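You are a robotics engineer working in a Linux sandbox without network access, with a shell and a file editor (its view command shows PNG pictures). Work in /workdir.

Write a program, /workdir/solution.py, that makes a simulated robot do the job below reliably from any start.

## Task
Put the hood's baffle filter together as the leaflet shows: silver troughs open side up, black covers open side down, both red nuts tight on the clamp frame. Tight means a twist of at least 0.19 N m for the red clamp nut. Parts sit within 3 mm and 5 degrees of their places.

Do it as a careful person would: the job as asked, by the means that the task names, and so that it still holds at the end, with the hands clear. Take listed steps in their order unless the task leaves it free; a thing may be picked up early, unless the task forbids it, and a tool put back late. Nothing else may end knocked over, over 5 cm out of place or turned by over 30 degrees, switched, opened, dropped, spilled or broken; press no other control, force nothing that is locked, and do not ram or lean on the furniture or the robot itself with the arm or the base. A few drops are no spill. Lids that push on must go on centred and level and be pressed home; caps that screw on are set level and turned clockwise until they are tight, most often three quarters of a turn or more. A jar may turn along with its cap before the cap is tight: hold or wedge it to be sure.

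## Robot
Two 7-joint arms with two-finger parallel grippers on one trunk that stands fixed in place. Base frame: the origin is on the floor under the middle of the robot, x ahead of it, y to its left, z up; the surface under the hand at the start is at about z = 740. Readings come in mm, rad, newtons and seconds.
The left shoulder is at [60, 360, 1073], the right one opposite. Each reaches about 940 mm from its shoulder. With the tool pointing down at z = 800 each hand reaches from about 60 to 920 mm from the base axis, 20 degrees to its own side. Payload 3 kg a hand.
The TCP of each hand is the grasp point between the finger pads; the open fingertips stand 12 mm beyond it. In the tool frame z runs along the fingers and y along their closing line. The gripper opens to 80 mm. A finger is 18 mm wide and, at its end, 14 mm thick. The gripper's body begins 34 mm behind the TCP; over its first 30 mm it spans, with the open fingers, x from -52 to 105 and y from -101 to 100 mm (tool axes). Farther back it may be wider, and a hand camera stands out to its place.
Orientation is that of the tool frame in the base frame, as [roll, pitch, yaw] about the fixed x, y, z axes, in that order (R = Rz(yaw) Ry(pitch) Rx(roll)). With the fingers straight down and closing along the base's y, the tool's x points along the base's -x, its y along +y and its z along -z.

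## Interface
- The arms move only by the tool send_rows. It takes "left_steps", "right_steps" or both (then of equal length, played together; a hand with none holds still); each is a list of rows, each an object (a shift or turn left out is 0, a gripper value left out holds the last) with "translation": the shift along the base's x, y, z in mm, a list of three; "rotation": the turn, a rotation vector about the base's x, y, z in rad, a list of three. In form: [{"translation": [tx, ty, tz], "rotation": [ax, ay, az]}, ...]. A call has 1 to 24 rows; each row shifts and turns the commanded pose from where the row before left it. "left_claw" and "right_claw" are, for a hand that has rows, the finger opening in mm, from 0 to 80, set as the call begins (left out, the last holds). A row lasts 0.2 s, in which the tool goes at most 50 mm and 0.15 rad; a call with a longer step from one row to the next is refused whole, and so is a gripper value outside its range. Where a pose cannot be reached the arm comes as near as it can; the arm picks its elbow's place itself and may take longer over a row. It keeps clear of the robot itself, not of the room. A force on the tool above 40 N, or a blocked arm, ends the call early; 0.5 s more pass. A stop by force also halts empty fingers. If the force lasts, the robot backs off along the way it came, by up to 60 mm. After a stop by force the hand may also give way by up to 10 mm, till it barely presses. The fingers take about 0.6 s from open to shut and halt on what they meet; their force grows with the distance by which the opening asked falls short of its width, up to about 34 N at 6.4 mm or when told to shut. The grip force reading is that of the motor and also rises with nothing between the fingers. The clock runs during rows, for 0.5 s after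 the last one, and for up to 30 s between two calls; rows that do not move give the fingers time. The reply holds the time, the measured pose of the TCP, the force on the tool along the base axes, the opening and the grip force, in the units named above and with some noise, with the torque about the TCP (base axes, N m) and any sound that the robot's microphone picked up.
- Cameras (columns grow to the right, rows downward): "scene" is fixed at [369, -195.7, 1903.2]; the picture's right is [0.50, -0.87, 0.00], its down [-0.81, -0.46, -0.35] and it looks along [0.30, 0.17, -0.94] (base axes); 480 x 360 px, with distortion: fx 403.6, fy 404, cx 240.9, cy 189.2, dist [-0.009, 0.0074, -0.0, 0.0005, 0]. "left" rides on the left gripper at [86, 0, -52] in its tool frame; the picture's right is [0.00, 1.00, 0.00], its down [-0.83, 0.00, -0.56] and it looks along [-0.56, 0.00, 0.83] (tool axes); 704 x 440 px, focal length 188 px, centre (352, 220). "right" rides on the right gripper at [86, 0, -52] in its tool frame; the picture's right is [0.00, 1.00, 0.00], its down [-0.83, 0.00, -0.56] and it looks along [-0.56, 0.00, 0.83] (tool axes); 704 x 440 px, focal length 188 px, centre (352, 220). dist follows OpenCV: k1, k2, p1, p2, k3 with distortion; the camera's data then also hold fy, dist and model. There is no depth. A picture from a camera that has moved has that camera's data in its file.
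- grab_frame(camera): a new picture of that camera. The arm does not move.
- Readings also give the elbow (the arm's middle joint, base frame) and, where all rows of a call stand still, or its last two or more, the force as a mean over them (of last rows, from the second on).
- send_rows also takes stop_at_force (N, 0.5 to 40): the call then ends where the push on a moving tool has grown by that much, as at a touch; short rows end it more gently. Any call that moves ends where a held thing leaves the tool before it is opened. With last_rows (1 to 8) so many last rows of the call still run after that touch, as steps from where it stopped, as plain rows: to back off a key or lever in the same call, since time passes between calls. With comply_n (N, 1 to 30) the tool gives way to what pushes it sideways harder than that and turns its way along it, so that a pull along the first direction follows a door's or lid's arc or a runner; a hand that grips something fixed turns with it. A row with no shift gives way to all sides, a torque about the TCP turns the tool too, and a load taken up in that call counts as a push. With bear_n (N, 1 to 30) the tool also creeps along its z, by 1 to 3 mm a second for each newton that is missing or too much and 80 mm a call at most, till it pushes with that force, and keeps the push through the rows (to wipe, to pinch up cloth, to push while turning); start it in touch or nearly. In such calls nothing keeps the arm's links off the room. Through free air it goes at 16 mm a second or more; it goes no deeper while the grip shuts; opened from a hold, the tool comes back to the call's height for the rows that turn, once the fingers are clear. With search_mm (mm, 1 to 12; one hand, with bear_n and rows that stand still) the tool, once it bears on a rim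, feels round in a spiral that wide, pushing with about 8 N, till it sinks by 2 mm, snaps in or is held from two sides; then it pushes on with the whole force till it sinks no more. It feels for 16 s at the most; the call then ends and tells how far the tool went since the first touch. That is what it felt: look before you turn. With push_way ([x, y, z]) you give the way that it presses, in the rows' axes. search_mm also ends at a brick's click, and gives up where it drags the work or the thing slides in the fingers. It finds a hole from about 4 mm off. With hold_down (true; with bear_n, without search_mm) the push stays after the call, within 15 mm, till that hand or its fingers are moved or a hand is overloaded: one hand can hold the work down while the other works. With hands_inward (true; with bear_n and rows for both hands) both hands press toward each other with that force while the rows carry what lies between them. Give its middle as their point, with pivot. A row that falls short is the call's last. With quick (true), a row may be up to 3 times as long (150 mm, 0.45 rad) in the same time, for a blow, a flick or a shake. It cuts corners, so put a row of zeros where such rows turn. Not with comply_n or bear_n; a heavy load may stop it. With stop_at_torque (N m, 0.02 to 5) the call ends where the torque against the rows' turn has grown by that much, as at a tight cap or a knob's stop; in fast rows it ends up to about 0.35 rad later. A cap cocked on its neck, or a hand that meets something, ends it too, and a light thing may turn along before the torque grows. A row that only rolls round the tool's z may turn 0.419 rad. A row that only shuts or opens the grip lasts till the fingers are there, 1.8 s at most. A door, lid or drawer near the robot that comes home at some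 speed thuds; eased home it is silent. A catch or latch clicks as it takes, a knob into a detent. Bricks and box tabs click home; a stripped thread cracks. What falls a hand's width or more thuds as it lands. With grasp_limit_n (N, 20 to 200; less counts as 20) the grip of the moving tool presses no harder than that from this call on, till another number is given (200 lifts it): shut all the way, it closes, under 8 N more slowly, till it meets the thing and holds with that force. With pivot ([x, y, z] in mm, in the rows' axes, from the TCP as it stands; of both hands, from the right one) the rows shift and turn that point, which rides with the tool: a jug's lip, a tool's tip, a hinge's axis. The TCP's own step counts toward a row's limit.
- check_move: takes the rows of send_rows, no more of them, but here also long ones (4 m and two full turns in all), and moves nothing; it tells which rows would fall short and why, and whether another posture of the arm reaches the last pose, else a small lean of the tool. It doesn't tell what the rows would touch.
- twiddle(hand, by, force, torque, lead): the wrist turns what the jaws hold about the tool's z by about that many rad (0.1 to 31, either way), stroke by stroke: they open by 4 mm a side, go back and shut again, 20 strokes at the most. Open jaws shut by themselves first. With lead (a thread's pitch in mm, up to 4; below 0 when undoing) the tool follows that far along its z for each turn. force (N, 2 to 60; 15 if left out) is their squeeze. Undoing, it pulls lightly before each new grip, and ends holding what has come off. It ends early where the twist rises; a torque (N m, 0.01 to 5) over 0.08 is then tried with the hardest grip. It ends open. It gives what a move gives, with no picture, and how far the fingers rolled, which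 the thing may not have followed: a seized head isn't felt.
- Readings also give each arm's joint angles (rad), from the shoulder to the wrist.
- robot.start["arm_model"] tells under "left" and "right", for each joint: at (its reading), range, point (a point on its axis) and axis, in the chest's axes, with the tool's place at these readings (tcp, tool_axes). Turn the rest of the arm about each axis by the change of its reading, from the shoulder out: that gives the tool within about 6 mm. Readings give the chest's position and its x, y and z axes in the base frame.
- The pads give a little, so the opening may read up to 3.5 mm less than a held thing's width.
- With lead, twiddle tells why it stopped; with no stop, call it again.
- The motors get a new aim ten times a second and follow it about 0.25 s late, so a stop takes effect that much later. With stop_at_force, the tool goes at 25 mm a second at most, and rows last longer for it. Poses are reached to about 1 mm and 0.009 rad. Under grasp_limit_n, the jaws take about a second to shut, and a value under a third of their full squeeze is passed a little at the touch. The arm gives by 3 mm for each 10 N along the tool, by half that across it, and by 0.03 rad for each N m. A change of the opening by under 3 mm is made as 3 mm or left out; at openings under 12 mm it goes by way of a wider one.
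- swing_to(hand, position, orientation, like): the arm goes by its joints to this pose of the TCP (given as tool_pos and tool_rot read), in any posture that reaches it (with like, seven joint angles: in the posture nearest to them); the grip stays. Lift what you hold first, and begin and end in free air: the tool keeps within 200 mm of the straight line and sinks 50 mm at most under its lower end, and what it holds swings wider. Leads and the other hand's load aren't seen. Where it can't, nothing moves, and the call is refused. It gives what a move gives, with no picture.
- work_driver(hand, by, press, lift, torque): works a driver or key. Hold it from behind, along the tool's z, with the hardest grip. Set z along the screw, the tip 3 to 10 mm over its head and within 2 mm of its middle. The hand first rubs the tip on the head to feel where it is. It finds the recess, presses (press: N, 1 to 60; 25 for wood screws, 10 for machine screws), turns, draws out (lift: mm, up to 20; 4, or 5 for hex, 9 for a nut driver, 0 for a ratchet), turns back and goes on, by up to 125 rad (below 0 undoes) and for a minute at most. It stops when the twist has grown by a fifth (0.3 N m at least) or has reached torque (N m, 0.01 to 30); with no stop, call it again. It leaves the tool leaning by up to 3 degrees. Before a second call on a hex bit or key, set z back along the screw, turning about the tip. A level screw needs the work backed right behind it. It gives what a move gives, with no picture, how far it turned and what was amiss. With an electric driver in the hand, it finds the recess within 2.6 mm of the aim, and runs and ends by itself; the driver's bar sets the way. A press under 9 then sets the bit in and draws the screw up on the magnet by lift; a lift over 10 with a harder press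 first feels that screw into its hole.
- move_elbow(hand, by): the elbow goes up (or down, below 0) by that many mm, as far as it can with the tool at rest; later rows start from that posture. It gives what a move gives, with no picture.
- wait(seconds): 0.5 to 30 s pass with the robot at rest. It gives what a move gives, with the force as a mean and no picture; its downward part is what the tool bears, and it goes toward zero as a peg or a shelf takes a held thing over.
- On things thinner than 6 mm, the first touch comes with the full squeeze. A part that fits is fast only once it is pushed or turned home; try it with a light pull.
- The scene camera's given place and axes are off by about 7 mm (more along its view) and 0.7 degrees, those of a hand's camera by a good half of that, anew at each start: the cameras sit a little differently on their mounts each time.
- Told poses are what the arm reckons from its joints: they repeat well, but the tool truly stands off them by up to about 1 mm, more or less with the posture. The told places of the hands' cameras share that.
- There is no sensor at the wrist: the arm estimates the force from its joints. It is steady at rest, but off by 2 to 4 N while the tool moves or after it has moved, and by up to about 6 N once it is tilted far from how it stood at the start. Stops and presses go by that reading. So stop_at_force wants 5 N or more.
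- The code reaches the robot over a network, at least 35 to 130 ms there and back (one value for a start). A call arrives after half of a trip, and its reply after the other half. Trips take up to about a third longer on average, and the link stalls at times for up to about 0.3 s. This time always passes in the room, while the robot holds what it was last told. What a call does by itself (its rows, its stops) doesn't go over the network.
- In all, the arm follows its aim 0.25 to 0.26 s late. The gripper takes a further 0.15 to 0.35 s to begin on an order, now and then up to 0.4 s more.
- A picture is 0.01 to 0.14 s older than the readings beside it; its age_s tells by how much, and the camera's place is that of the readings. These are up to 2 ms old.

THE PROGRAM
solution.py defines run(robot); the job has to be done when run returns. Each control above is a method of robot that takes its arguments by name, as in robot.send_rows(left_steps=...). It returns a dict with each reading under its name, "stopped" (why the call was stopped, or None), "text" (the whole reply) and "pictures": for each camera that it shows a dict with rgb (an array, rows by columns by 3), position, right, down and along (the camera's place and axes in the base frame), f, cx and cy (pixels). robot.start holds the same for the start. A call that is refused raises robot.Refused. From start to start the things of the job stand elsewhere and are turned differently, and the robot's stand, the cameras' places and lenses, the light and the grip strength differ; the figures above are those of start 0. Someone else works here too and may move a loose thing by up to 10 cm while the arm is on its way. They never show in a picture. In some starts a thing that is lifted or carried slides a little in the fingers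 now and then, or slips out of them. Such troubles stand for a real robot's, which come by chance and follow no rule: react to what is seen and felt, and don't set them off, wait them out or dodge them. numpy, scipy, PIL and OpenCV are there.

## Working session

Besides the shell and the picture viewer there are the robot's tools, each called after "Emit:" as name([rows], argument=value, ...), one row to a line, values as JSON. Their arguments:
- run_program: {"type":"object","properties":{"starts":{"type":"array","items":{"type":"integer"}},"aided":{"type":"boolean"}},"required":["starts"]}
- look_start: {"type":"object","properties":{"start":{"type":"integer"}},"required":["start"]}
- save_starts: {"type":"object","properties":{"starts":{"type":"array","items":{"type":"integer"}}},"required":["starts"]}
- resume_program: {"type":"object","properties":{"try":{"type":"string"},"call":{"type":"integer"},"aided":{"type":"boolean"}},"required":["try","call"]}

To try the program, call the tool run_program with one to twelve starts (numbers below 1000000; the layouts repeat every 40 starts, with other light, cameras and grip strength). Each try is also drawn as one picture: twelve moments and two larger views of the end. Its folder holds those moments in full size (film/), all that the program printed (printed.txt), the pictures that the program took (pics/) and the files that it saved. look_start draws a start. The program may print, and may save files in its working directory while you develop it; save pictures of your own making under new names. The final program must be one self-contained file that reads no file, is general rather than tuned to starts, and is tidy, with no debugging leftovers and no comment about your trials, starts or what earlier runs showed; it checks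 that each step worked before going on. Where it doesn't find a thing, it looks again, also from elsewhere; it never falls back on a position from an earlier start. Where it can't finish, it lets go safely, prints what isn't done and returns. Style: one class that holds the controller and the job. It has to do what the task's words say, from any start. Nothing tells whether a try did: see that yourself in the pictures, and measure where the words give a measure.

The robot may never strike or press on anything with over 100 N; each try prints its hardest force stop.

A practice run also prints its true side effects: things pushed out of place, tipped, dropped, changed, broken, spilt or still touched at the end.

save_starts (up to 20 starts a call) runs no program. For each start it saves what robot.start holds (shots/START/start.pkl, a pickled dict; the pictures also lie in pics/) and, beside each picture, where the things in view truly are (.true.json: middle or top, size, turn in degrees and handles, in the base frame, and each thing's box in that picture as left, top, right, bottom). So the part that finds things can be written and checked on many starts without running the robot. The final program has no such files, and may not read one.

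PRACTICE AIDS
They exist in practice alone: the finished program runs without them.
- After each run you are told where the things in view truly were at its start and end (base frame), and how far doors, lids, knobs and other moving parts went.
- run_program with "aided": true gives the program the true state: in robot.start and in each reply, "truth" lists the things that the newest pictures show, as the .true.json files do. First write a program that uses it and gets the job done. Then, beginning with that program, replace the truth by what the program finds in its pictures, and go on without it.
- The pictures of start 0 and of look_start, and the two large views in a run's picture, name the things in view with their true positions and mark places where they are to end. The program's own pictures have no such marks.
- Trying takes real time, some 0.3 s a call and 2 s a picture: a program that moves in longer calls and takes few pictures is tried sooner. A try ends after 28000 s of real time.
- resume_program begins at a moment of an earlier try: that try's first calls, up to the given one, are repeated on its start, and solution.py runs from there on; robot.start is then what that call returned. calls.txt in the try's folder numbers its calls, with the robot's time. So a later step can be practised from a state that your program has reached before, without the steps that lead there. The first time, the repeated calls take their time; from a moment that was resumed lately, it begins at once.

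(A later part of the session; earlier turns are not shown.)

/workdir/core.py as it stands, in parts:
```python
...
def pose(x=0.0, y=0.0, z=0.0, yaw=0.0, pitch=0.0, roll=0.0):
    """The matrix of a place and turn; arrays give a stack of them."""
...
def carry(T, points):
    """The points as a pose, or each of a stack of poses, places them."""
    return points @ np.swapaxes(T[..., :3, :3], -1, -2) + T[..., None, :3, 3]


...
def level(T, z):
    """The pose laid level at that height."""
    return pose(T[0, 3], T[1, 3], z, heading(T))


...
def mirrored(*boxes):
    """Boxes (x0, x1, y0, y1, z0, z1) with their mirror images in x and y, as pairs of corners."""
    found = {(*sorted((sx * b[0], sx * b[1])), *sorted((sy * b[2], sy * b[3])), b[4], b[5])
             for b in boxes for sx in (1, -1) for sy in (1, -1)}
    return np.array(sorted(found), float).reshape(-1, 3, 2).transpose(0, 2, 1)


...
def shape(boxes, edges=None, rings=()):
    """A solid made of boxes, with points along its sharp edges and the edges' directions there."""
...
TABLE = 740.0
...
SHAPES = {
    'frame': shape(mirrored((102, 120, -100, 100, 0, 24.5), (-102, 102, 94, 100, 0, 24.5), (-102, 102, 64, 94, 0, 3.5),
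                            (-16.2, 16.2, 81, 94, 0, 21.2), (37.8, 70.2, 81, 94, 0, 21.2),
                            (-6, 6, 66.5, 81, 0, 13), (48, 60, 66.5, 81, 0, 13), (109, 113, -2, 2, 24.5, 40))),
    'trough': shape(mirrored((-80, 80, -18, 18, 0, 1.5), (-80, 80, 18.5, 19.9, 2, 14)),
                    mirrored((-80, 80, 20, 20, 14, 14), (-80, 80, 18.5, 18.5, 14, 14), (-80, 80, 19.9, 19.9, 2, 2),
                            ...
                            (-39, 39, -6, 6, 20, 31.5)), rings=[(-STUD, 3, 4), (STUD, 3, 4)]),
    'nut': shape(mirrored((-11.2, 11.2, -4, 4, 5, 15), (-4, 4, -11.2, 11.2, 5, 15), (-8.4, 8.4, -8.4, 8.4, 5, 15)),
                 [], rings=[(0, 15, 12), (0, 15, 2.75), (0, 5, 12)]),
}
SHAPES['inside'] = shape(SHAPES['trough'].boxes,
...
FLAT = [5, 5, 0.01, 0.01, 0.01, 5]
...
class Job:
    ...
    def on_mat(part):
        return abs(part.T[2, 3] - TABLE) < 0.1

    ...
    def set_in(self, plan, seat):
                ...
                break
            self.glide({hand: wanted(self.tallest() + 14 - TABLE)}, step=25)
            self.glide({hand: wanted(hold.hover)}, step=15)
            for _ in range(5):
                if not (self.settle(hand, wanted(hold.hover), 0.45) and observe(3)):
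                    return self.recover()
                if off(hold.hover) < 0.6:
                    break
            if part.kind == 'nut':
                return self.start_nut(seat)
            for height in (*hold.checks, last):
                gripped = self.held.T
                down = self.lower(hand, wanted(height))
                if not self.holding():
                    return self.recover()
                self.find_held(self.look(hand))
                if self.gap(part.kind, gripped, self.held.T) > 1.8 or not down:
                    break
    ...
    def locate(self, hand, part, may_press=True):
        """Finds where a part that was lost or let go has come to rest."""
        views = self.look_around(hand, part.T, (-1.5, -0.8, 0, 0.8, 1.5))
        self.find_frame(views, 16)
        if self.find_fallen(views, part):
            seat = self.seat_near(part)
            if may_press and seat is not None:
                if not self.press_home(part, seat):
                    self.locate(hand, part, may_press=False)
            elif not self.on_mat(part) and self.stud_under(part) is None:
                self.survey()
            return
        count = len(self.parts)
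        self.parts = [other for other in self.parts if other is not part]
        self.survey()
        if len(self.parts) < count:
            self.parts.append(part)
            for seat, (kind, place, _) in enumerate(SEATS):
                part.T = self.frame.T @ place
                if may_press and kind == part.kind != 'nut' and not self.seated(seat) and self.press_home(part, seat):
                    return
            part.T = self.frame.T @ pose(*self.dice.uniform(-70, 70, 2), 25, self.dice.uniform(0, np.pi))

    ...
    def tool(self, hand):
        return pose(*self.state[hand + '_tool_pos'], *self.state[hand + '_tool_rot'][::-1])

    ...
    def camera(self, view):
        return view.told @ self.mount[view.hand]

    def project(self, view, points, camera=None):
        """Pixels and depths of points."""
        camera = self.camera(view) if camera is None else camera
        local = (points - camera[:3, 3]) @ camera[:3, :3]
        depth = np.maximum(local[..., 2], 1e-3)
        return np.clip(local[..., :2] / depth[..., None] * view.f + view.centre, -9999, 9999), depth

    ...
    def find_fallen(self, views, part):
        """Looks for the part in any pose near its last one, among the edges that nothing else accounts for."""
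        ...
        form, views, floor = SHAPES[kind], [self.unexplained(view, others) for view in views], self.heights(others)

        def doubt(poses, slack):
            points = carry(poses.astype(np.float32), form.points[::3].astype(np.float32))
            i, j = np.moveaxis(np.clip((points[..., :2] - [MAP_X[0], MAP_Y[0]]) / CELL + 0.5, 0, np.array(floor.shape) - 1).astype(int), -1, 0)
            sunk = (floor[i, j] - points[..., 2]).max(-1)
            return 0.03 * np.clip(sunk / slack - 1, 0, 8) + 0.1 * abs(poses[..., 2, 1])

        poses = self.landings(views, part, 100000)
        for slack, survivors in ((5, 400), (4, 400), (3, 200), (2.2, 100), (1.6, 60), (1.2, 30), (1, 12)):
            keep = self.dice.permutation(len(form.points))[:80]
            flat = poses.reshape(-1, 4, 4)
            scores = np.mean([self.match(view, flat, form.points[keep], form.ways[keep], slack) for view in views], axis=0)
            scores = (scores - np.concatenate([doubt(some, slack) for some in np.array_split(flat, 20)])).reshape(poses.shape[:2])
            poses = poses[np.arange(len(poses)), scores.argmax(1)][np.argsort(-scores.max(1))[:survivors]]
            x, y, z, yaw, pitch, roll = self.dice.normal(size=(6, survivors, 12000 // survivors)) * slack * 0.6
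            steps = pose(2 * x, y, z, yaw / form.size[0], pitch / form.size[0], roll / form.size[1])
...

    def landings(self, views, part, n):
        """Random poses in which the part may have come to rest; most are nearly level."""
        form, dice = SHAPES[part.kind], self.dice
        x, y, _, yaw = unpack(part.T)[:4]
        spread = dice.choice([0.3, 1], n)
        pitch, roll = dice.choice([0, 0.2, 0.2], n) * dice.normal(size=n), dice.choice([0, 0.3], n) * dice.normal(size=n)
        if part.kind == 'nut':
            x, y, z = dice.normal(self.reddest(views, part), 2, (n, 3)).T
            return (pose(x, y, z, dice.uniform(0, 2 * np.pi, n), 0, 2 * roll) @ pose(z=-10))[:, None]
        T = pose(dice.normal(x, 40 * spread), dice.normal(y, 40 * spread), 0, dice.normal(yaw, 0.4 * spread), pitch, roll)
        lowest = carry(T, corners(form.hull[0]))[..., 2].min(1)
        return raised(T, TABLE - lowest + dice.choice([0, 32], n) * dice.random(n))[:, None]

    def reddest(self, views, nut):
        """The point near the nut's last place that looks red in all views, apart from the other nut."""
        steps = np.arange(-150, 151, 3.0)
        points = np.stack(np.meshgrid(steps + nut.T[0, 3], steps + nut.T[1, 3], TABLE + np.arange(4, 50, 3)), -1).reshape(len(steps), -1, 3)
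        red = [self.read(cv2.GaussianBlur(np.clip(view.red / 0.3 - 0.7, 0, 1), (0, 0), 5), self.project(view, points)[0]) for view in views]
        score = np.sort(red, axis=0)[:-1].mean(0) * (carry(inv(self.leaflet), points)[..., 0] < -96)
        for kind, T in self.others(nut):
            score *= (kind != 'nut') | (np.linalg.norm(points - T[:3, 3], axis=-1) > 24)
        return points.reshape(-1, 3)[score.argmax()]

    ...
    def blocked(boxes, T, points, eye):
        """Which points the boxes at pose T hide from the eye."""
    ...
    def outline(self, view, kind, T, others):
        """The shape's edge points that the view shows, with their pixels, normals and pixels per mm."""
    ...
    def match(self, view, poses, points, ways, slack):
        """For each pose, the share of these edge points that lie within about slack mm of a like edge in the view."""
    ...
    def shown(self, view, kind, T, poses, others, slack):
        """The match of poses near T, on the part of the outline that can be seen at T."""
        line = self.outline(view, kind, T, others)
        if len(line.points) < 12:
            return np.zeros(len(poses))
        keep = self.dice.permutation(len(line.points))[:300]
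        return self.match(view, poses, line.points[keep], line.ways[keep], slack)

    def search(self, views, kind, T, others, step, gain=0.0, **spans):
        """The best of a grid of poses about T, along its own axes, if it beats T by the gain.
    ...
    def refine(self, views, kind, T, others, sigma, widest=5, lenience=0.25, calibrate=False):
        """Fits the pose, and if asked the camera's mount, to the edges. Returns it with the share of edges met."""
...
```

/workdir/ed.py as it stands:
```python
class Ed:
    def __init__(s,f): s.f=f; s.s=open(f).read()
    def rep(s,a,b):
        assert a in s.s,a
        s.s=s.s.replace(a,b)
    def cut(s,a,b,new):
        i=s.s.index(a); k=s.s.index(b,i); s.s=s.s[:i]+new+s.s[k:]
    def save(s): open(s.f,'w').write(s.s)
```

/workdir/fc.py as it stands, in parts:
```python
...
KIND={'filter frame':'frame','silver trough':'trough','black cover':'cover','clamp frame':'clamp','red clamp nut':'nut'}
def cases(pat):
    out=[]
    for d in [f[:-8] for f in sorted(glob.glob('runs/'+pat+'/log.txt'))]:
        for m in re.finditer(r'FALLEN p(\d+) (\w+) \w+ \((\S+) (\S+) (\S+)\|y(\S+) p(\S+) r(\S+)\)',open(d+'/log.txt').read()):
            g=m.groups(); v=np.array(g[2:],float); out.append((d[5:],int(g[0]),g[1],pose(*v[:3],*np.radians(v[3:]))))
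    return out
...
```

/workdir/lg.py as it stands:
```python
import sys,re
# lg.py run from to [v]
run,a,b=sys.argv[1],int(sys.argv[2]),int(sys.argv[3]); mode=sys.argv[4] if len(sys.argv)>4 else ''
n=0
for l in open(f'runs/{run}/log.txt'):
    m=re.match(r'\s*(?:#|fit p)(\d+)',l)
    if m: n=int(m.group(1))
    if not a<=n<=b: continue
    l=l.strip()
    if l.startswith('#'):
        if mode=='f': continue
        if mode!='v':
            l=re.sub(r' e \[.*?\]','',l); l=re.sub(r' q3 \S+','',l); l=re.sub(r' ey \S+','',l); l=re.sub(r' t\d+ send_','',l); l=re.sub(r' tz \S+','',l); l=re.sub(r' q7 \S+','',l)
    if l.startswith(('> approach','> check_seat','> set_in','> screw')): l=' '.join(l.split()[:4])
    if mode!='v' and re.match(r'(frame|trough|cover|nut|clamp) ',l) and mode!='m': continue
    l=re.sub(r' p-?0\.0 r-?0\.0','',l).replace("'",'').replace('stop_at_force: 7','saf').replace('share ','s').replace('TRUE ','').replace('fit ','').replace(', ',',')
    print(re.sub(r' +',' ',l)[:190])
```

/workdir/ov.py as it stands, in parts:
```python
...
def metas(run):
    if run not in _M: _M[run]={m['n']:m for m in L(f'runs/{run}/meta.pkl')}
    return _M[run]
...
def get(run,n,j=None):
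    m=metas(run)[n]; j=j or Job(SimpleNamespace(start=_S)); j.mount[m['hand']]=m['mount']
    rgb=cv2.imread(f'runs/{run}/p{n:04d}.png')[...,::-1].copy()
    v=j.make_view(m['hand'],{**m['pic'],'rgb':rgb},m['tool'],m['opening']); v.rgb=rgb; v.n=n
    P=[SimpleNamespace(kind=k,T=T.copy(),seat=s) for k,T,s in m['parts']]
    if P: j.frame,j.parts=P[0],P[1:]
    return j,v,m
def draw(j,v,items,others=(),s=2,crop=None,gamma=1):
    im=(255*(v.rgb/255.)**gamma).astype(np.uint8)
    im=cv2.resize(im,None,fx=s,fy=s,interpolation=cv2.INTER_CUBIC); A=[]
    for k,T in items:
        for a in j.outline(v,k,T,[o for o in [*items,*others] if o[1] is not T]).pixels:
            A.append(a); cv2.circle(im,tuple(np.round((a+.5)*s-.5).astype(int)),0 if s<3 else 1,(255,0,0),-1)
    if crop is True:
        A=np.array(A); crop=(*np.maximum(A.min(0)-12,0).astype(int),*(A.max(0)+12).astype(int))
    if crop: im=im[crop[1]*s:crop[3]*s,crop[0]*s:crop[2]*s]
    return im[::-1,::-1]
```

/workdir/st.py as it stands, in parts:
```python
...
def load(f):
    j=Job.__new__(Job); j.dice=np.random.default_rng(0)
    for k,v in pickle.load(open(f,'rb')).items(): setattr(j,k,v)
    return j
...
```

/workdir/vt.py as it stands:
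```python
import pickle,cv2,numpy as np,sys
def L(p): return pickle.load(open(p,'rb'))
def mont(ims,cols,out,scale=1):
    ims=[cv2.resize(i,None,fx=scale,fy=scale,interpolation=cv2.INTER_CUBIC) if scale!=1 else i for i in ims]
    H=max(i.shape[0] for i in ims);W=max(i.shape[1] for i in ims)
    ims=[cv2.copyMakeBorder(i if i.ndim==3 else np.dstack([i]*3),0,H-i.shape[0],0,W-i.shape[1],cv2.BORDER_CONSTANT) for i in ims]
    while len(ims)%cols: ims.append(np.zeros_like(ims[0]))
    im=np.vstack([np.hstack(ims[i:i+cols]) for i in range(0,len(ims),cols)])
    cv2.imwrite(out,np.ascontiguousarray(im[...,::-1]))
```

View /workdir/v/a.png

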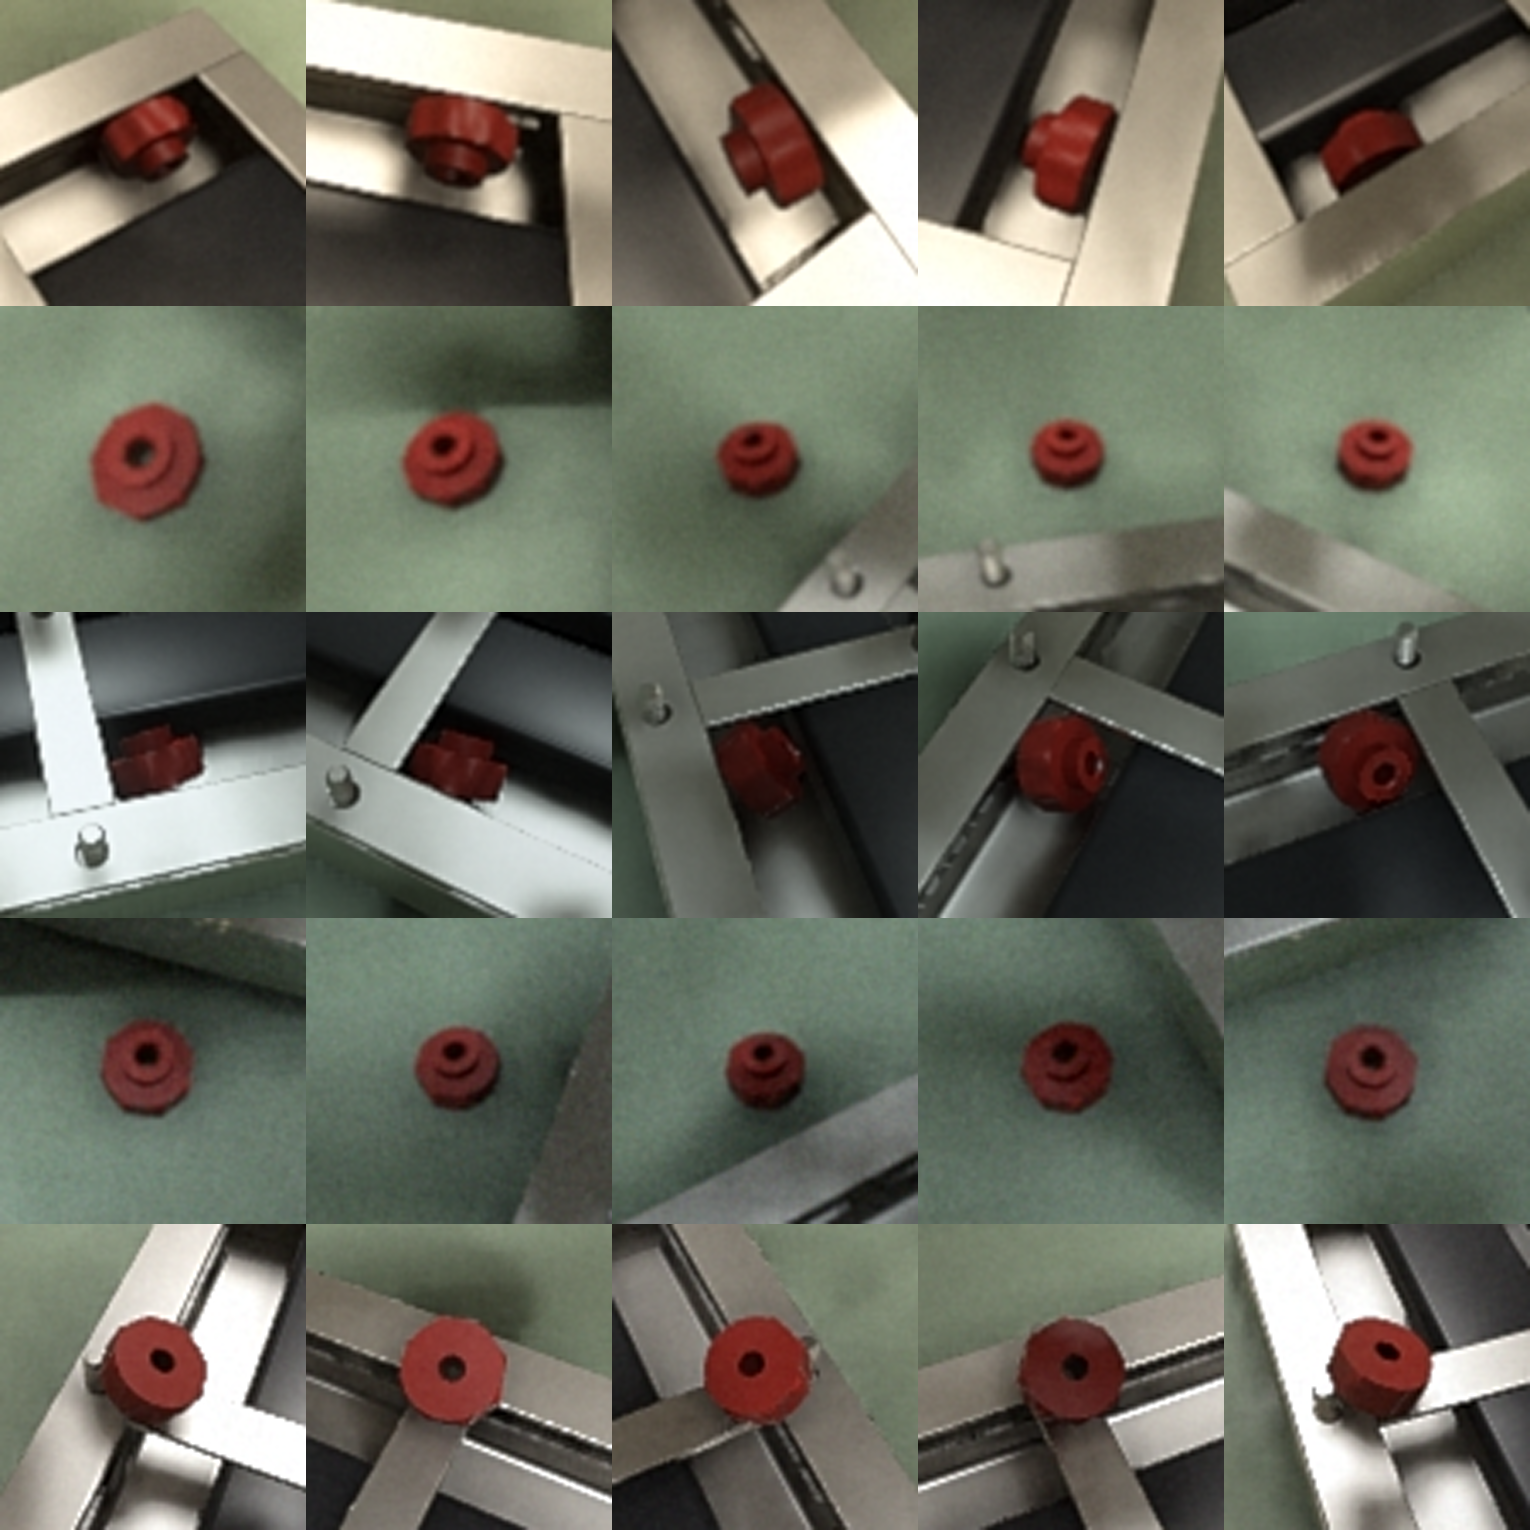

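```bash
cd /workdir && python - <<'P'
from ed import Ed
e=Ed('core.py')
e.rep("""    'nut': shape(mirrored((-11.2, 11.2, -4, 4, 5, 15), (-4, 4, -11.2, 11.2, 5, 15), (-8.4, 8.4, -8.4, 8.4, 5, 15)),
                 [], rings=[(0, 15, 12), (0, 15, 2.75), (0, 5, 12)]),
""","""    'nut': shape(mirrored((-11.2, 11.2, -4, 4, 5, 15), (-4, 4, -11.2, 11.2, 5, 15), (-8.4, 8.4, -8.4, 8.4, 5, 15),
                          (-5.9, 5.9, -3.4, 3.4, 0, 5), (-3.4, 3.4, -5.9, 5.9, 0, 5)),
                 [], rings=[(0, 15, 12), (0, 15, 2.75), (0, 5, 12), (0, 0, 7), (0, 0, 2.75)]),
""")
e.save()
P
cat > t6.py <<'P'
from fc import *
def nutcase(run,n):
    M=metas(run); ns=[k for k in sorted(M) if k<=n][-5:]
    V=[get(run,k) for k in ns]; j=V[-1][0]; m=V[-1][2]
    ts=[t for t in m['truth'] if KIND.get(t['name'])=='nut']
    return j,[v for _,v,_ in V],m,ts
if __name__=='__main__':
  rows=[]
  for a in sys.argv[1:]:
    run,n=a.split(':'); j,vs,m,ts=nutcase(run,int(n)); t=max(ts,key=lambda t:t['tilt'])
    others=[(p.kind,p.T) for p in [j.frame,*j.parts] if p.kind!='nut']
    c=np.array(t['foot_top_z']).mean(); best=[]
    for yaw in np.radians(np.arange(0,360,20)):
        T=pose(*t['centre'][:2],c,yaw,np.radians(t['tilt']))@pose(z=-7.5)
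        T=j.search(vs,'nut',T,others,1,x=3,y=3,z=3)
        T,s=j.refine(vs,'nut',T,others,[3,3,3,20,20,.01],3)
        best.append((np.mean([j.shown(v,'nut',T,T[None],others,.8) for v in vs]),s,T))
        if t['tilt']>170: break
    sc,s,T=max(best,key=lambda b:b[0]); print(a,t['tilt'],'%.2f %.2f'%(sc,s),carry(T,np.array([[0,0,7.5]])).round(1),T[:3,2].round(2))
    ims=[]
    for v in vs:
        c=j.project(v,np.array([t['centre']],float))[0][0].astype(int); c=np.clip(c,36,[668,404])
        ims.append(draw(j,v,[('nut',T)],others,s=4,crop=(c[0]-36,c[1]-36,c[0]+36,c[1]+36),gamma=.7))
    rows.append(np.hstack(ims))
  cv2.imwrite('v/a.png',np.vstack(rows)[...,::-1])
P
sed -i 's/(255,0,0),-1)/(255,255,0),-1)/' ov.py; python t6.py 025_start4:376 026_start19:442 026_start19:600 024_start11:599
```

```text
025_start4:376 90 0.49 0.58 [[664.6  -4.5 760. ]] [-0.06 -1.    0.03]
026_start19:442 180 0.62 0.58 [[637.8 210.9 747.2]] [ 0.   -0.01 -1.  ]
026_start19:600 122 0.56 0.57 [[636.9 145.9 762. ]] [-0.07  0.86 -0.5 ]
024_start11:599 180 0.69 0.65 [[449.7   6.9 747.2]] [ 0.   -0.01 -1.  ]
```

View /workdir/v/a.png

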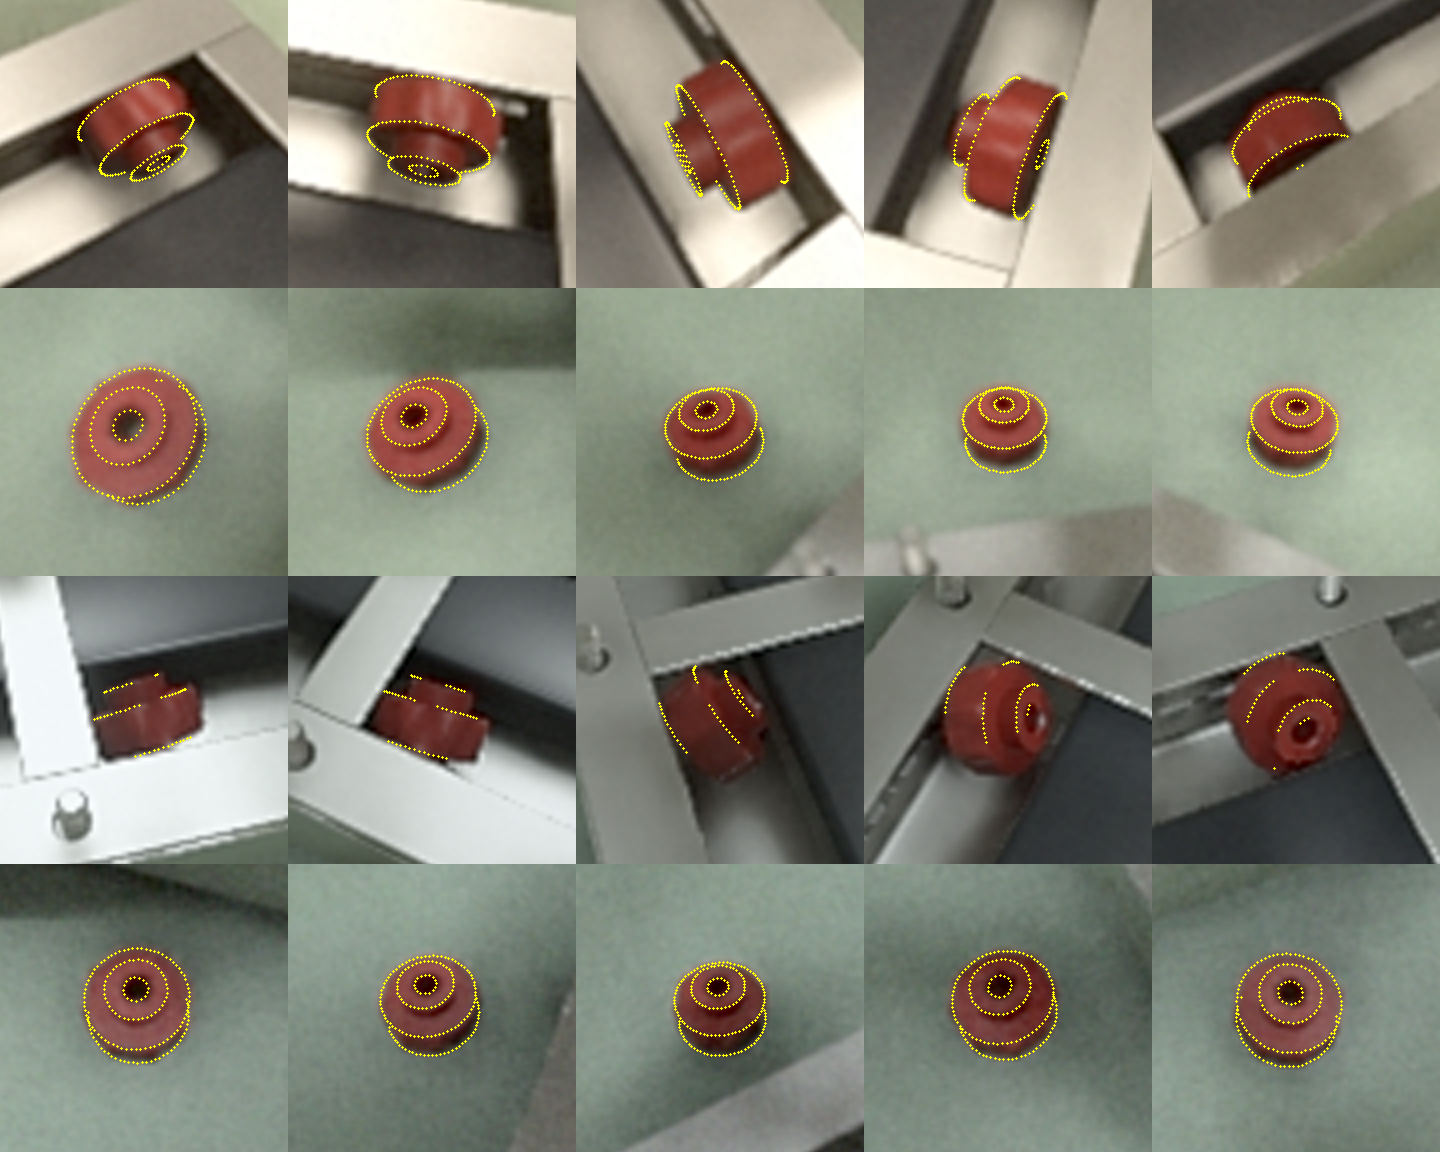

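```bash
cd /workdir && python - <<'P'
from ed import Ed
e=Ed('core.py')
e.rep("""            return (pose(x, y, z, dice.uniform(0, 2 * np.pi, n), 0, 2 * roll) @ pose(z=-10))[:, None]
""","""            return (pose(x, y, z, dice.uniform(0, 2 * np.pi, n), dice.uniform(0, np.pi, n)) @ pose(z=-9))[:, None]
""")
e.save()
P
cat > t7.py <<'P'
from t6 import *
C=[(r,n) for r,n,k,T in cases('0[2-9]*') if k=='nut']+[('024_start11',599)]
if len(sys.argv)>2: C=[(r,n) for r,n,k,T in cases(sys.argv[2]) if k=='nut']
for run,n in C[int(sys.argv[1])::2]:
    j,vs,m,ts=nutcase(run,n)
    if max(np.linalg.norm((v.tool-vs[0].tool)[:2,3]) for v in vs)>10: print('skip',run,n); continue
    j.leaflet=L(sorted(glob.glob(f'runs/{run}/state*.pkl'))[0])['leaflet']
    loose=[p for p in j.parts if p.kind=='nut' and p.seat is None]
    part=min(loose,key=lambda p:np.linalg.norm(p.T[:2,3]-vs[0].tool[:2,3])+100*j.on_mat(p))
    t0=time.time(); j.scores=None; ok=j.find_fallen(vs,part); T=part.T
    c=carry(T,np.array([[0,0,7.5]]))[0]; t=min(ts,key=lambda t:np.linalg.norm(c[:2]-t['centre'][:2]))
    print(run,n,ok,'d',(c-[*t['centre'][:2],np.mean(t['foot_top_z'])]).round(1),'z%.0f'%c[2],'tilt %d/%.0f'%(t['tilt'],np.degrees(np.arccos(np.clip(T[2,2],-1,1)))),'%.1fs'%(time.time()-t0),j.scores)
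P
cat > t7.sh <<'P'
export OMP_NUM_THREADS=1 OPENBLAS_NUM_THREADS=1
(python t7.py 0 $1 > ta.txt 2>&1 & python t7.py 1 $1 > tb.txt 2>&1; wait); sort -V ta.txt tb.txt
P
bash t7.sh
```

```text
024_start8 470 True d [-2.3 -0.2  4.6] z783 tilt 23/157 5.1s None
024_start8 587 True d [-0.3 -0.   0. ] z748 tilt 0/0 5.2s None
024_start8 611 True d [-0.1 -0.7  0. ] z748 tilt 0/0 5.1s None
024_start11 411 True d [1.1 1.  0. ] z748 tilt 0/0 5.1s None
024_start11 438 True d [1.2 1.4 0. ] z748 tilt 0/0 5.1s None
024_start11 574 True d [1.  1.7 0.6] z776 tilt 0/7 5.0s None
024_start11 599 True d [ 0.7  0.9 -0.3] z747 tilt 180/179 5.2s None
024_start11 599 True d [ 0.7  0.9 -0.3] z747 tilt 180/179 5.3s None
024_start12 537 True d [-0.   0.2  0. ] z748 tilt 0/0 4.7s None
024_start12 569 True d [ 0.6 -0.9  0. ] z748 tilt 0/0 4.8s None
024_start12 594 True d [ 0.3 -0.8  0. ] z748 tilt 0/0 4.8s None
024_start12 619 True d [ 1.1 -0.8  0. ] z748 tilt 0/0 5.1s None
024_start13 536 True d [ 0.3 -0.6  0. ] z748 tilt 0/0 4.7s None
024_start13 572 True d [ 0.2 -0.6  5.6] z787 tilt 0/178 5.0s None
025_start4 376 True d [-0.5 -0.5  0.1] z760 tilt 90/89 5.3s None
025_start4 401 True d [ 0.3 -0.6  0.2] z760 tilt 90/89 4.9s None
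025_start4 427 False d [ 97.4 128.1  12.5] z772 tilt 90/0 3.4s None
025_start4 462 False d [ 52.6 103.5  12.3] z772 tilt 90/1 4.5s None
025_start4 487 False d [46.5 81.9 12.5] z772 tilt 90/1 4.8s None
025_start4 513 False d [59.5 93.  12.5] z772 tilt 90/1 5.3s None
025_start4 539 False d [ 32.3 115.1  12.5] z772 tilt 90/1 5.0s None
025_start4 566 False d [109.9  54.2  12.5] z772 tilt 90/1 4.9s None
025_start4 592 False d [ 69.8 120.5  12.5] z772 tilt 90/1 4.2s None
026_start15 760 True d [ 0.3 -0.   5.5] z781 tilt 0/178 5.1s None
026_start19 442 True d [-0.3  0.8 -0.2] z747 tilt 180/179 5.5s None
026_start19 600 False d [-0.8  2.4 19. ] z780 tilt 122/0 4.8s None
026_start19 626 False d [-24.2  56.9  -3. ] z772 tilt 0/0 5.0s None
026_start19 651 True d [-1.9  1.1  0.8] z762 tilt 122/10 5.0s None
026_start19 678 False d [ 16.9 -55.3  11. ] z772 tilt 122/0 5.1s None
026_start19 716 True d [-1.   0.9  0.6] z762 tilt 122/121 5.1s None
```

```bash
cd /workdir && python - <<'P'
from ed import Ed
e=Ed('core.py')
e.cut("""        if part.kind == 'nut':
            x, y, z = dice.normal(self.reddest""","        T = pose(dice.normal(x, 40","")
e.rep("def landings(self, views, part, n):","def landings(self, part, n):")
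e.rep("self.landings(views, part, 100000)","self.landings(part, 100000)")
e.rep("""        if self.find_fallen(views, part):
""","""        if (self.find_nut if part.kind == 'nut' else self.find_fallen)(views, part):
""")
e.rep("""    def reddest(self, views, nut):""",'''    def find_nut(self, views, nut):
        """Looks for a lost nut, which may lie any way up, by its colour and its edges."""
        others, middle = self.others(nut), self.reddest(views, nut)
        boxes, rays = SHAPES['nut'].boxes, []
        for view in views:
            pixel, depth = self.project(view, middle)
            v, u = np.nonzero(view.red > 0.3)
            near = np.hypot(u - pixel[0], v - pixel[1]) < 20 * view.f / depth
            beyond = np.c_[(np.c_[u, v][near] - view.centre) / view.f, np.ones(near.sum())] * (depth + 30)
            rays.append((carry(self.camera(view), beyond[::3]), self.camera(view)[:3, 3]))
        if sum(len(points) for points, _ in rays) < 60:
            return False

        def score(T):
            lines = [self.outline(view, 'nut', T, others) for view in views]
            met = sum((self.match(view, T[None], line.points, line.ways, 0.8)[0] - 0.3) * len(line.points)
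                      for view, line in zip(views, lines) if len(line.points))
            red = np.concatenate([self.blocked(boxes, T, *ray) for ray in rays]).mean()
            sunk = TABLE - 1 - carry(T, SHAPES['nut'].points)[:, 2].min()
            return met / 600 + red - 0.03 * max(0, sunk)

        def fit(T):
            T = self.search(views, 'nut', T, others, 0.8, x=2, y=2, z=2)
            return self.refine(views, 'nut', T, others, [3, 3, 3, 30, 30, 0.01], 3)[0]

        ways = [(2 * np.pi * k / n, tilt) for tilt in np.radians(np.arange(0, 181, 22.5))
                for n in [1 + int(14 * np.sin(tilt))] for k in range(n)]
        rough = [self.search(views, 'nut', pose(*middle, *way) @ pose(z=-9), others, 2, x=6, y=6, z=6) for way in ways]
        fits = [fit(T) for T in sorted(rough, key=score)[-8:]]
        fits += [fit(T @ pose(z=20, pitch=np.pi)) for T in fits]
        T = max(fits, key=score)
        self.scores = ['%.2f/%d' % (score(F), np.degrees(np.arccos(F[2, 2]))) for F in sorted(fits, key=score)[::-1]]
        self.scores = self.scores[:1] + [s for s in self.scores if abs(int(s.split('/')[1]) - int(self.scores[0].split('/')[1])) > 25][:1]
        if T[2, 2] > 0.97 and T[2, 3] < TABLE + 3:
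            T = level(self.refine(views, 'nut', level(T, TABLE), others, FLAT, 3)[0], TABLE)
        if score(T) > 0.8:
            nut.T = T
        return score(T) > 0.8

    def reddest(self, views, nut):''')
e.save()
P
sed -i 's/j.find_fallen(vs,part)/j.find_nut(vs,part)/' t7.py; bash t7.sh
```

```text
024_start8 470 True d [-0.6  0.2  0.1] z778 tilt 23/22 4.9s ['1.28/21', '1.13/156']
024_start8 587 True d [-0.3 -0.1  0. ] z748 tilt 0/0 4.9s ['1.45/0', '1.28/179']
024_start8 611 True d [-0.1 -0.7  0. ] z748 tilt 0/0 5.0s ['1.42/2', '1.25/178']
024_start11 411 True d [1.1 0.9 0. ] z748 tilt 0/0 4.9s ['1.35/5', '1.19/175']
024_start11 438 True d [1.2 1.4 0. ] z748 tilt 0/0 5.0s ['1.36/3', '1.21/174']
024_start11 574 True d [0.8 1.8 0.6] z776 tilt 0/6 4.9s ['1.26/5', '1.13/177']
024_start11 599 True d [ 0.7  0.9 -0.3] z747 tilt 180/179 4.6s ['1.47/179', '1.19/2']
024_start11 599 True d [ 0.7  0.9 -0.3] z747 tilt 180/179 4.9s ['1.47/179', '1.19/2']
024_start12 537 True d [-0.   0.2  0. ] z748 tilt 0/0 4.9s ['1.44/2', '1.27/176']
024_start12 569 True d [ 0.6 -0.9  0. ] z748 tilt 0/0 4.7s ['1.40/1', '1.26/176']
024_start12 594 True d [ 0.3 -0.8  0. ] z748 tilt 0/0 4.9s ['1.38/1', '1.19/177']
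024_start12 619 True d [ 1.1 -0.8  0. ] z748 tilt 0/0 4.9s ['1.33/2', '1.14/176']
024_start13 536 True d [ 0.3 -0.6  0. ] z748 tilt 0/0 4.9s ['1.44/1', '1.27/178']
024_start13 572 True d [ 0.3 -0.8  0.5] z782 tilt 0/1 4.9s ['1.31/1', '1.19/178']
025_start4 376 True d [-0.6 -0.4  0.2] z760 tilt 90/89 4.6s ['1.02/88', '0.96/9']
025_start4 401 True d [ 0.5 -0.6 -0. ] z760 tilt 90/89 4.5s ['1.10/89', '0.95/0']
025_start4 427 True d [-0.2  2.7  4.5] z764 tilt 90/112 2.2s ['0.86/112', '0.85/67']
025_start4 462 True d [-0.7 -1.2 -0.4] z760 tilt 90/88 4.4s ['0.96/87', '0.92/159']
025_start4 487 True d [-1.2 -1.5 -0.5] z759 tilt 90/87 4.4s ['0.97/86', '0.93/17']
025_start4 513 True d [-1.2 -1.3 -0.3] z760 tilt 90/87 4.4s ['0.97/87', '0.88/162']
025_start4 539 True d [ 0.2 -1.1  0.5] z761 tilt 90/88 4.2s ['1.03/88', '0.91/17']
025_start4 566 True d [-0.8 -0.6  0. ] z760 tilt 90/89 4.5s ['0.98/88', '0.84/20']
025_start4 592 True d [-0.3 -5.5  0.4] z760 tilt 90/90 2.7s ['0.91/89', '0.89/120']
026_start15 760 True d [ 0.2 -0.  -0.2] z775 tilt 0/2 4.6s ['1.30/1', '1.21/176']
026_start19 442 True d [-0.2  0.9 -0.3] z747 tilt 180/179 4.6s ['1.36/179', '1.12/150']
026_start19 600 True d [-2.4 -1.6  5.6] z767 tilt 122/141 3.2s ['0.88/141', '0.88/41']
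026_start19 626 True d [ 0.  -0.1  0.1] z776 tilt 0/3 4.5s ['1.38/3', '1.28/179']
026_start19 651 True d [-1.1 -0.4  0.1] z762 tilt 122/120 4.6s ['1.18/119', '1.06/2']
026_start19 678 True d [-0.8 -0.5  1.5] z763 tilt 122/127 4.4s ['1.03/126', '0.99/3']
026_start19 716 True d [-0.9  1.   0.3] z762 tilt 122/119 4.1s ['1.15/118', '1.05/61']
```

```bash
cd /workdir && python -c "
import pickle
s=pickle.load(open('shots/0/start.pkl','rb'))
for h in('left','right'):
    m=s['arm_model'][h]
    print({k:v for k,v in m.items() if k!='joints'} if isinstance(m,dict) else m)
    for j in m['joints']: print(j)
"; ls runs/026_start19/state* runs/024_start11/state* runs/025_start4/state* | tr '\n' ' '; python lg.py 026_start19 415 445 f; python lg.py 025_start4 350 378 f
```

```text
{'at': [0.01082, -0.11397, 0.05969, 2.24973, 0.00716, 1.0081, 0.06667], 'range': [[-2.86234, 2.86234], [-1.72788, 1.72788], [-2.86234, 2.86234], [0.10472, 3.03687], [-2.86234, 2.86234], [-0.57596, 3.12414], [-3.64774, 2.07694]], 'point': [[60.0, 360.0, 0.0], [60.0, 360.0, 0.0], [24.1, 360.4, 314.0], [105.8, 354.6, 323.3], [473.5, 329.7, 187.3], [473.5, 329.7, 187.3], [561.0, 323.9, 80.1]], 'axis': [[0.0, 0.0, -1.0], [0.0108, 0.9999, 0.0], [0.1137, -0.0012, -0.9935], [0.0701, 0.9975, 0.0068], [-0.8427, 0.0556, 0.5356], [0.0662, 0.9978, 0.0007], [0.0024, -0.0008, 1.0]], 'slides': [False, False, False, False, False, False, False], 'tcp': [560.8, 324.0, -19.9], 'tool_axes': [[-1.0, -0.0003, 0.0024], [-0.0003, 1.0, 0.0008], [-0.0024, 0.0008, -1.0]]}
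runs/024_start11/state0038.pkl runs/024_start11/state0065.pkl runs/024_start11/state0093.pkl runs/024_start11/state0126.pkl runs/024_start11/state0137.pkl runs/024_start11/state0154.pkl runs/024_start11/state0186.pkl runs/024_start11/state0208.pkl runs/024_start11/state0230.pkl runs/024_start11/state0253.pkl runs/024_start11/state0288.pkl runs/024_start11/state0302.pkl runs/024_start11/state0331.pkl runs/024_start11/state0387.pkl runs/024_start11/state0411.pkl runs/024_start11/state0438.pkl runs/024_start11/state0450.pkl runs/024_start11/state0453.pkl runs/024_start11/state0540.pkl runs/024_start11/state0550.pkl runs/024_start11/state0574.pkl runs/024_start11/state0599.pkl runs/024_start11/state0607.pkl runs/024_start11/state0614.pkl runs/024_start11/state0623.pkl runs/024_start11/state0630.pkl runs/024_start11/state0637.pkl runs/024_start11/state0644.pkl runs/024_start11/state0652.pkl runs/024_start11/state0659.pkl runs/024_start11/state0667.pkl runs/024_start11/state0674.pkl runs/024_start11/state0682.pkl runs/024_start11/state0693.pkl runs/024_start11/state0702.pkl runs/024_start11/state0710.pkl runs/024_start11/state0721.pkl runs/024_start11/state0731.pkl runs/024_start11/state0739.pkl runs/024_start11/state0746.pkl runs/024_start11/state0755.pkl runs/024_start11/state0762.pkl runs/024_start11/state0770.pkl runs/024_start11/state0778.pkl runs/024_start11/state0789.pkl runs/024_start11/state0796.pkl runs/024_start11/state0805.pkl runs/024_start11/state0814.pkl runs/024_start11/state0822.pkl runs/024_start11/state0829.pkl runs/024_start11/state0837.pkl runs/024_start11/state0845.pkl runs/024_start11/state0854.pkl runs/024_start11/state0862.pkl runs/024_start11/state0869.pkl runs/024_start11/state0878.pkl runs/024_start11/state0886.pkl runs/024_start11/state0894.pkl runs/024_start11/state0903.pkl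 runs/024_start11/state0914.pkl runs/025_start4/state0038.pkl runs/025_start4/state0068.pkl runs/025_start4/state0106.pkl runs/025_start4/state0132.pkl runs/025_start4/state0141.pkl runs/025_start4/state0174.pkl runs/025_start4/state0199.pkl runs/025_start4/state0225.pkl runs/025_start4/state0250.pkl runs/025_start4/state0261.pkl runs/025_start4/state0287.pkl runs/025_start4/state0302.pkl runs/025_start4/state0343.pkl runs/025_start4/state0388.pkl runs/025_start4/state0413.pkl runs/025_start4/state0439.pkl runs/025_start4/state0448.pkl runs/025_start4/state0474.pkl runs/025_start4/state0499.pkl runs/025_start4/state0526.pkl runs/025_start4/state0552.pkl runs/025_start4/state0578.pkl runs/025_start4/state0592.pkl runs/026_start19/state0038.pkl runs/026_start19/state0068.pkl runs/026_start19/state0096.pkl runs/026_start19/state0127.pkl runs/026_start19/state0137.pkl runs/026_start19/state0167.pkl runs/026_start19/state0207.pkl runs/026_start19/state0240.pkl runs/026_start19/state0272.pkl runs/026_start19/state0307.pkl runs/026_start19/state0399.pkl runs/026_start19/state0442.pkl runs/026_start19/state0451.pkl runs/026_start19/state0458.pkl runs/026_start19/state0465.pkl runs/026_start19/state0474.pkl runs/026_start19/state0483.pkl runs/026_start19/state0491.pkl runs/026_start19/state0498.pkl runs/026_start19/state0506.pkl runs/026_start19/state0514.pkl runs/026_start19/state0522.pkl runs/026_start19/state0530.pkl runs/026_start19/state0539.pkl runs/026_start19/state0547.pkl runs/026_start19/state0555.pkl runs/026_start19/state0611.pkl runs/026_start19/state0637.pkl runs/026_start19/state0664.pkl runs/026_start19/state0690.pkl runs/026_start19/state0699.pkl runs/026_start19/state0716.pkl p421 held nut (646.3 149.4 785.2|y28.0 p0.4 r0.1) s0.81 ch 0.5 d[ 1.3 2.4 -1.3] yaw -52.0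 tilt 0
p421 clamp (657.0 38.8 764.9|y95.2 p0.0 r-0.1) s0.47 d[-2. 20.8 -0.4] yaw 0.2 tilt 0
p423 held nut (646.7 149.2 785.7|y27.5 p-0.3 r0.1) s0.82 ch 0.4 d[ 0.7 2.1 -0.8] yaw -51.5 tilt 0
p423 clamp (657.1 38.9 764.9|y95.3) s0.42 d[-1.9 20.9 -0.3] yaw 0.3 tilt 0
> start_nut 9
> drive right
p428 nut (645.8 147.9 775.8|y95.3) s0.27 d[ 5.8 -42.1 26.3] yaw 28.3 tilt 173
> locate right
p442 clamp (649.0 39.8 764.9|y96.8 p-0.0 r-0.2) s0.28 d[18. 2.8 -0.3] yaw -0.2 tilt 0
FALLEN p442 nut True (638.4 212.6 735.5|y84.7 p-8.1 r-2.5) d[-0. 1.6 -4.1] yaw 16.7 tilt 180
< UNSEATED
> pick left nut grip(0.0 0.0 14.5|y-67.5 p0.0 r-3.3) at(638.4 212.6 735.5|y84.7 p-8.1 r-2.5)
> approach left nut
p353 held nut (651.5 -92.0 807.8|y0.0) s0.92 ch 0.8 d[-0.5 -1. 0.3] yaw 3.0 tilt 0
> set_in left nut
p355 held nut (697.1 -14.9 809.1|y24.5 p0.2 r0.5) s0.93 ch 0.9 d[ 1.1 -1. -0.4] yaw 2.5 tilt 1
p355 clamp (720.9 87.3 765.8|y92.0 p-0.1 r0.0) s0.71 d[-1.1 -0.7 0.6] yaw 0.0 tilt 0
INJECT
> recover
> locate left
p376 clamp (721.5 87.5 765.3|y92.1) s0.51 d[-0.5 -0.5 0. ] yaw 0.1 tilt 0
FALLEN p376 nut False (717.1 -21.2 809.9|y24.5 p-0.0 r0.4) d[ 52.1 -17.3 57.4] yaw 27.5 tilt 90
> surveyTraceback (most recent call last):
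  File "<string>", line 7, in <module>
    for j in m['joints']: print(j)
             ~^^^^^^^^^^
KeyError: 'joints'
```

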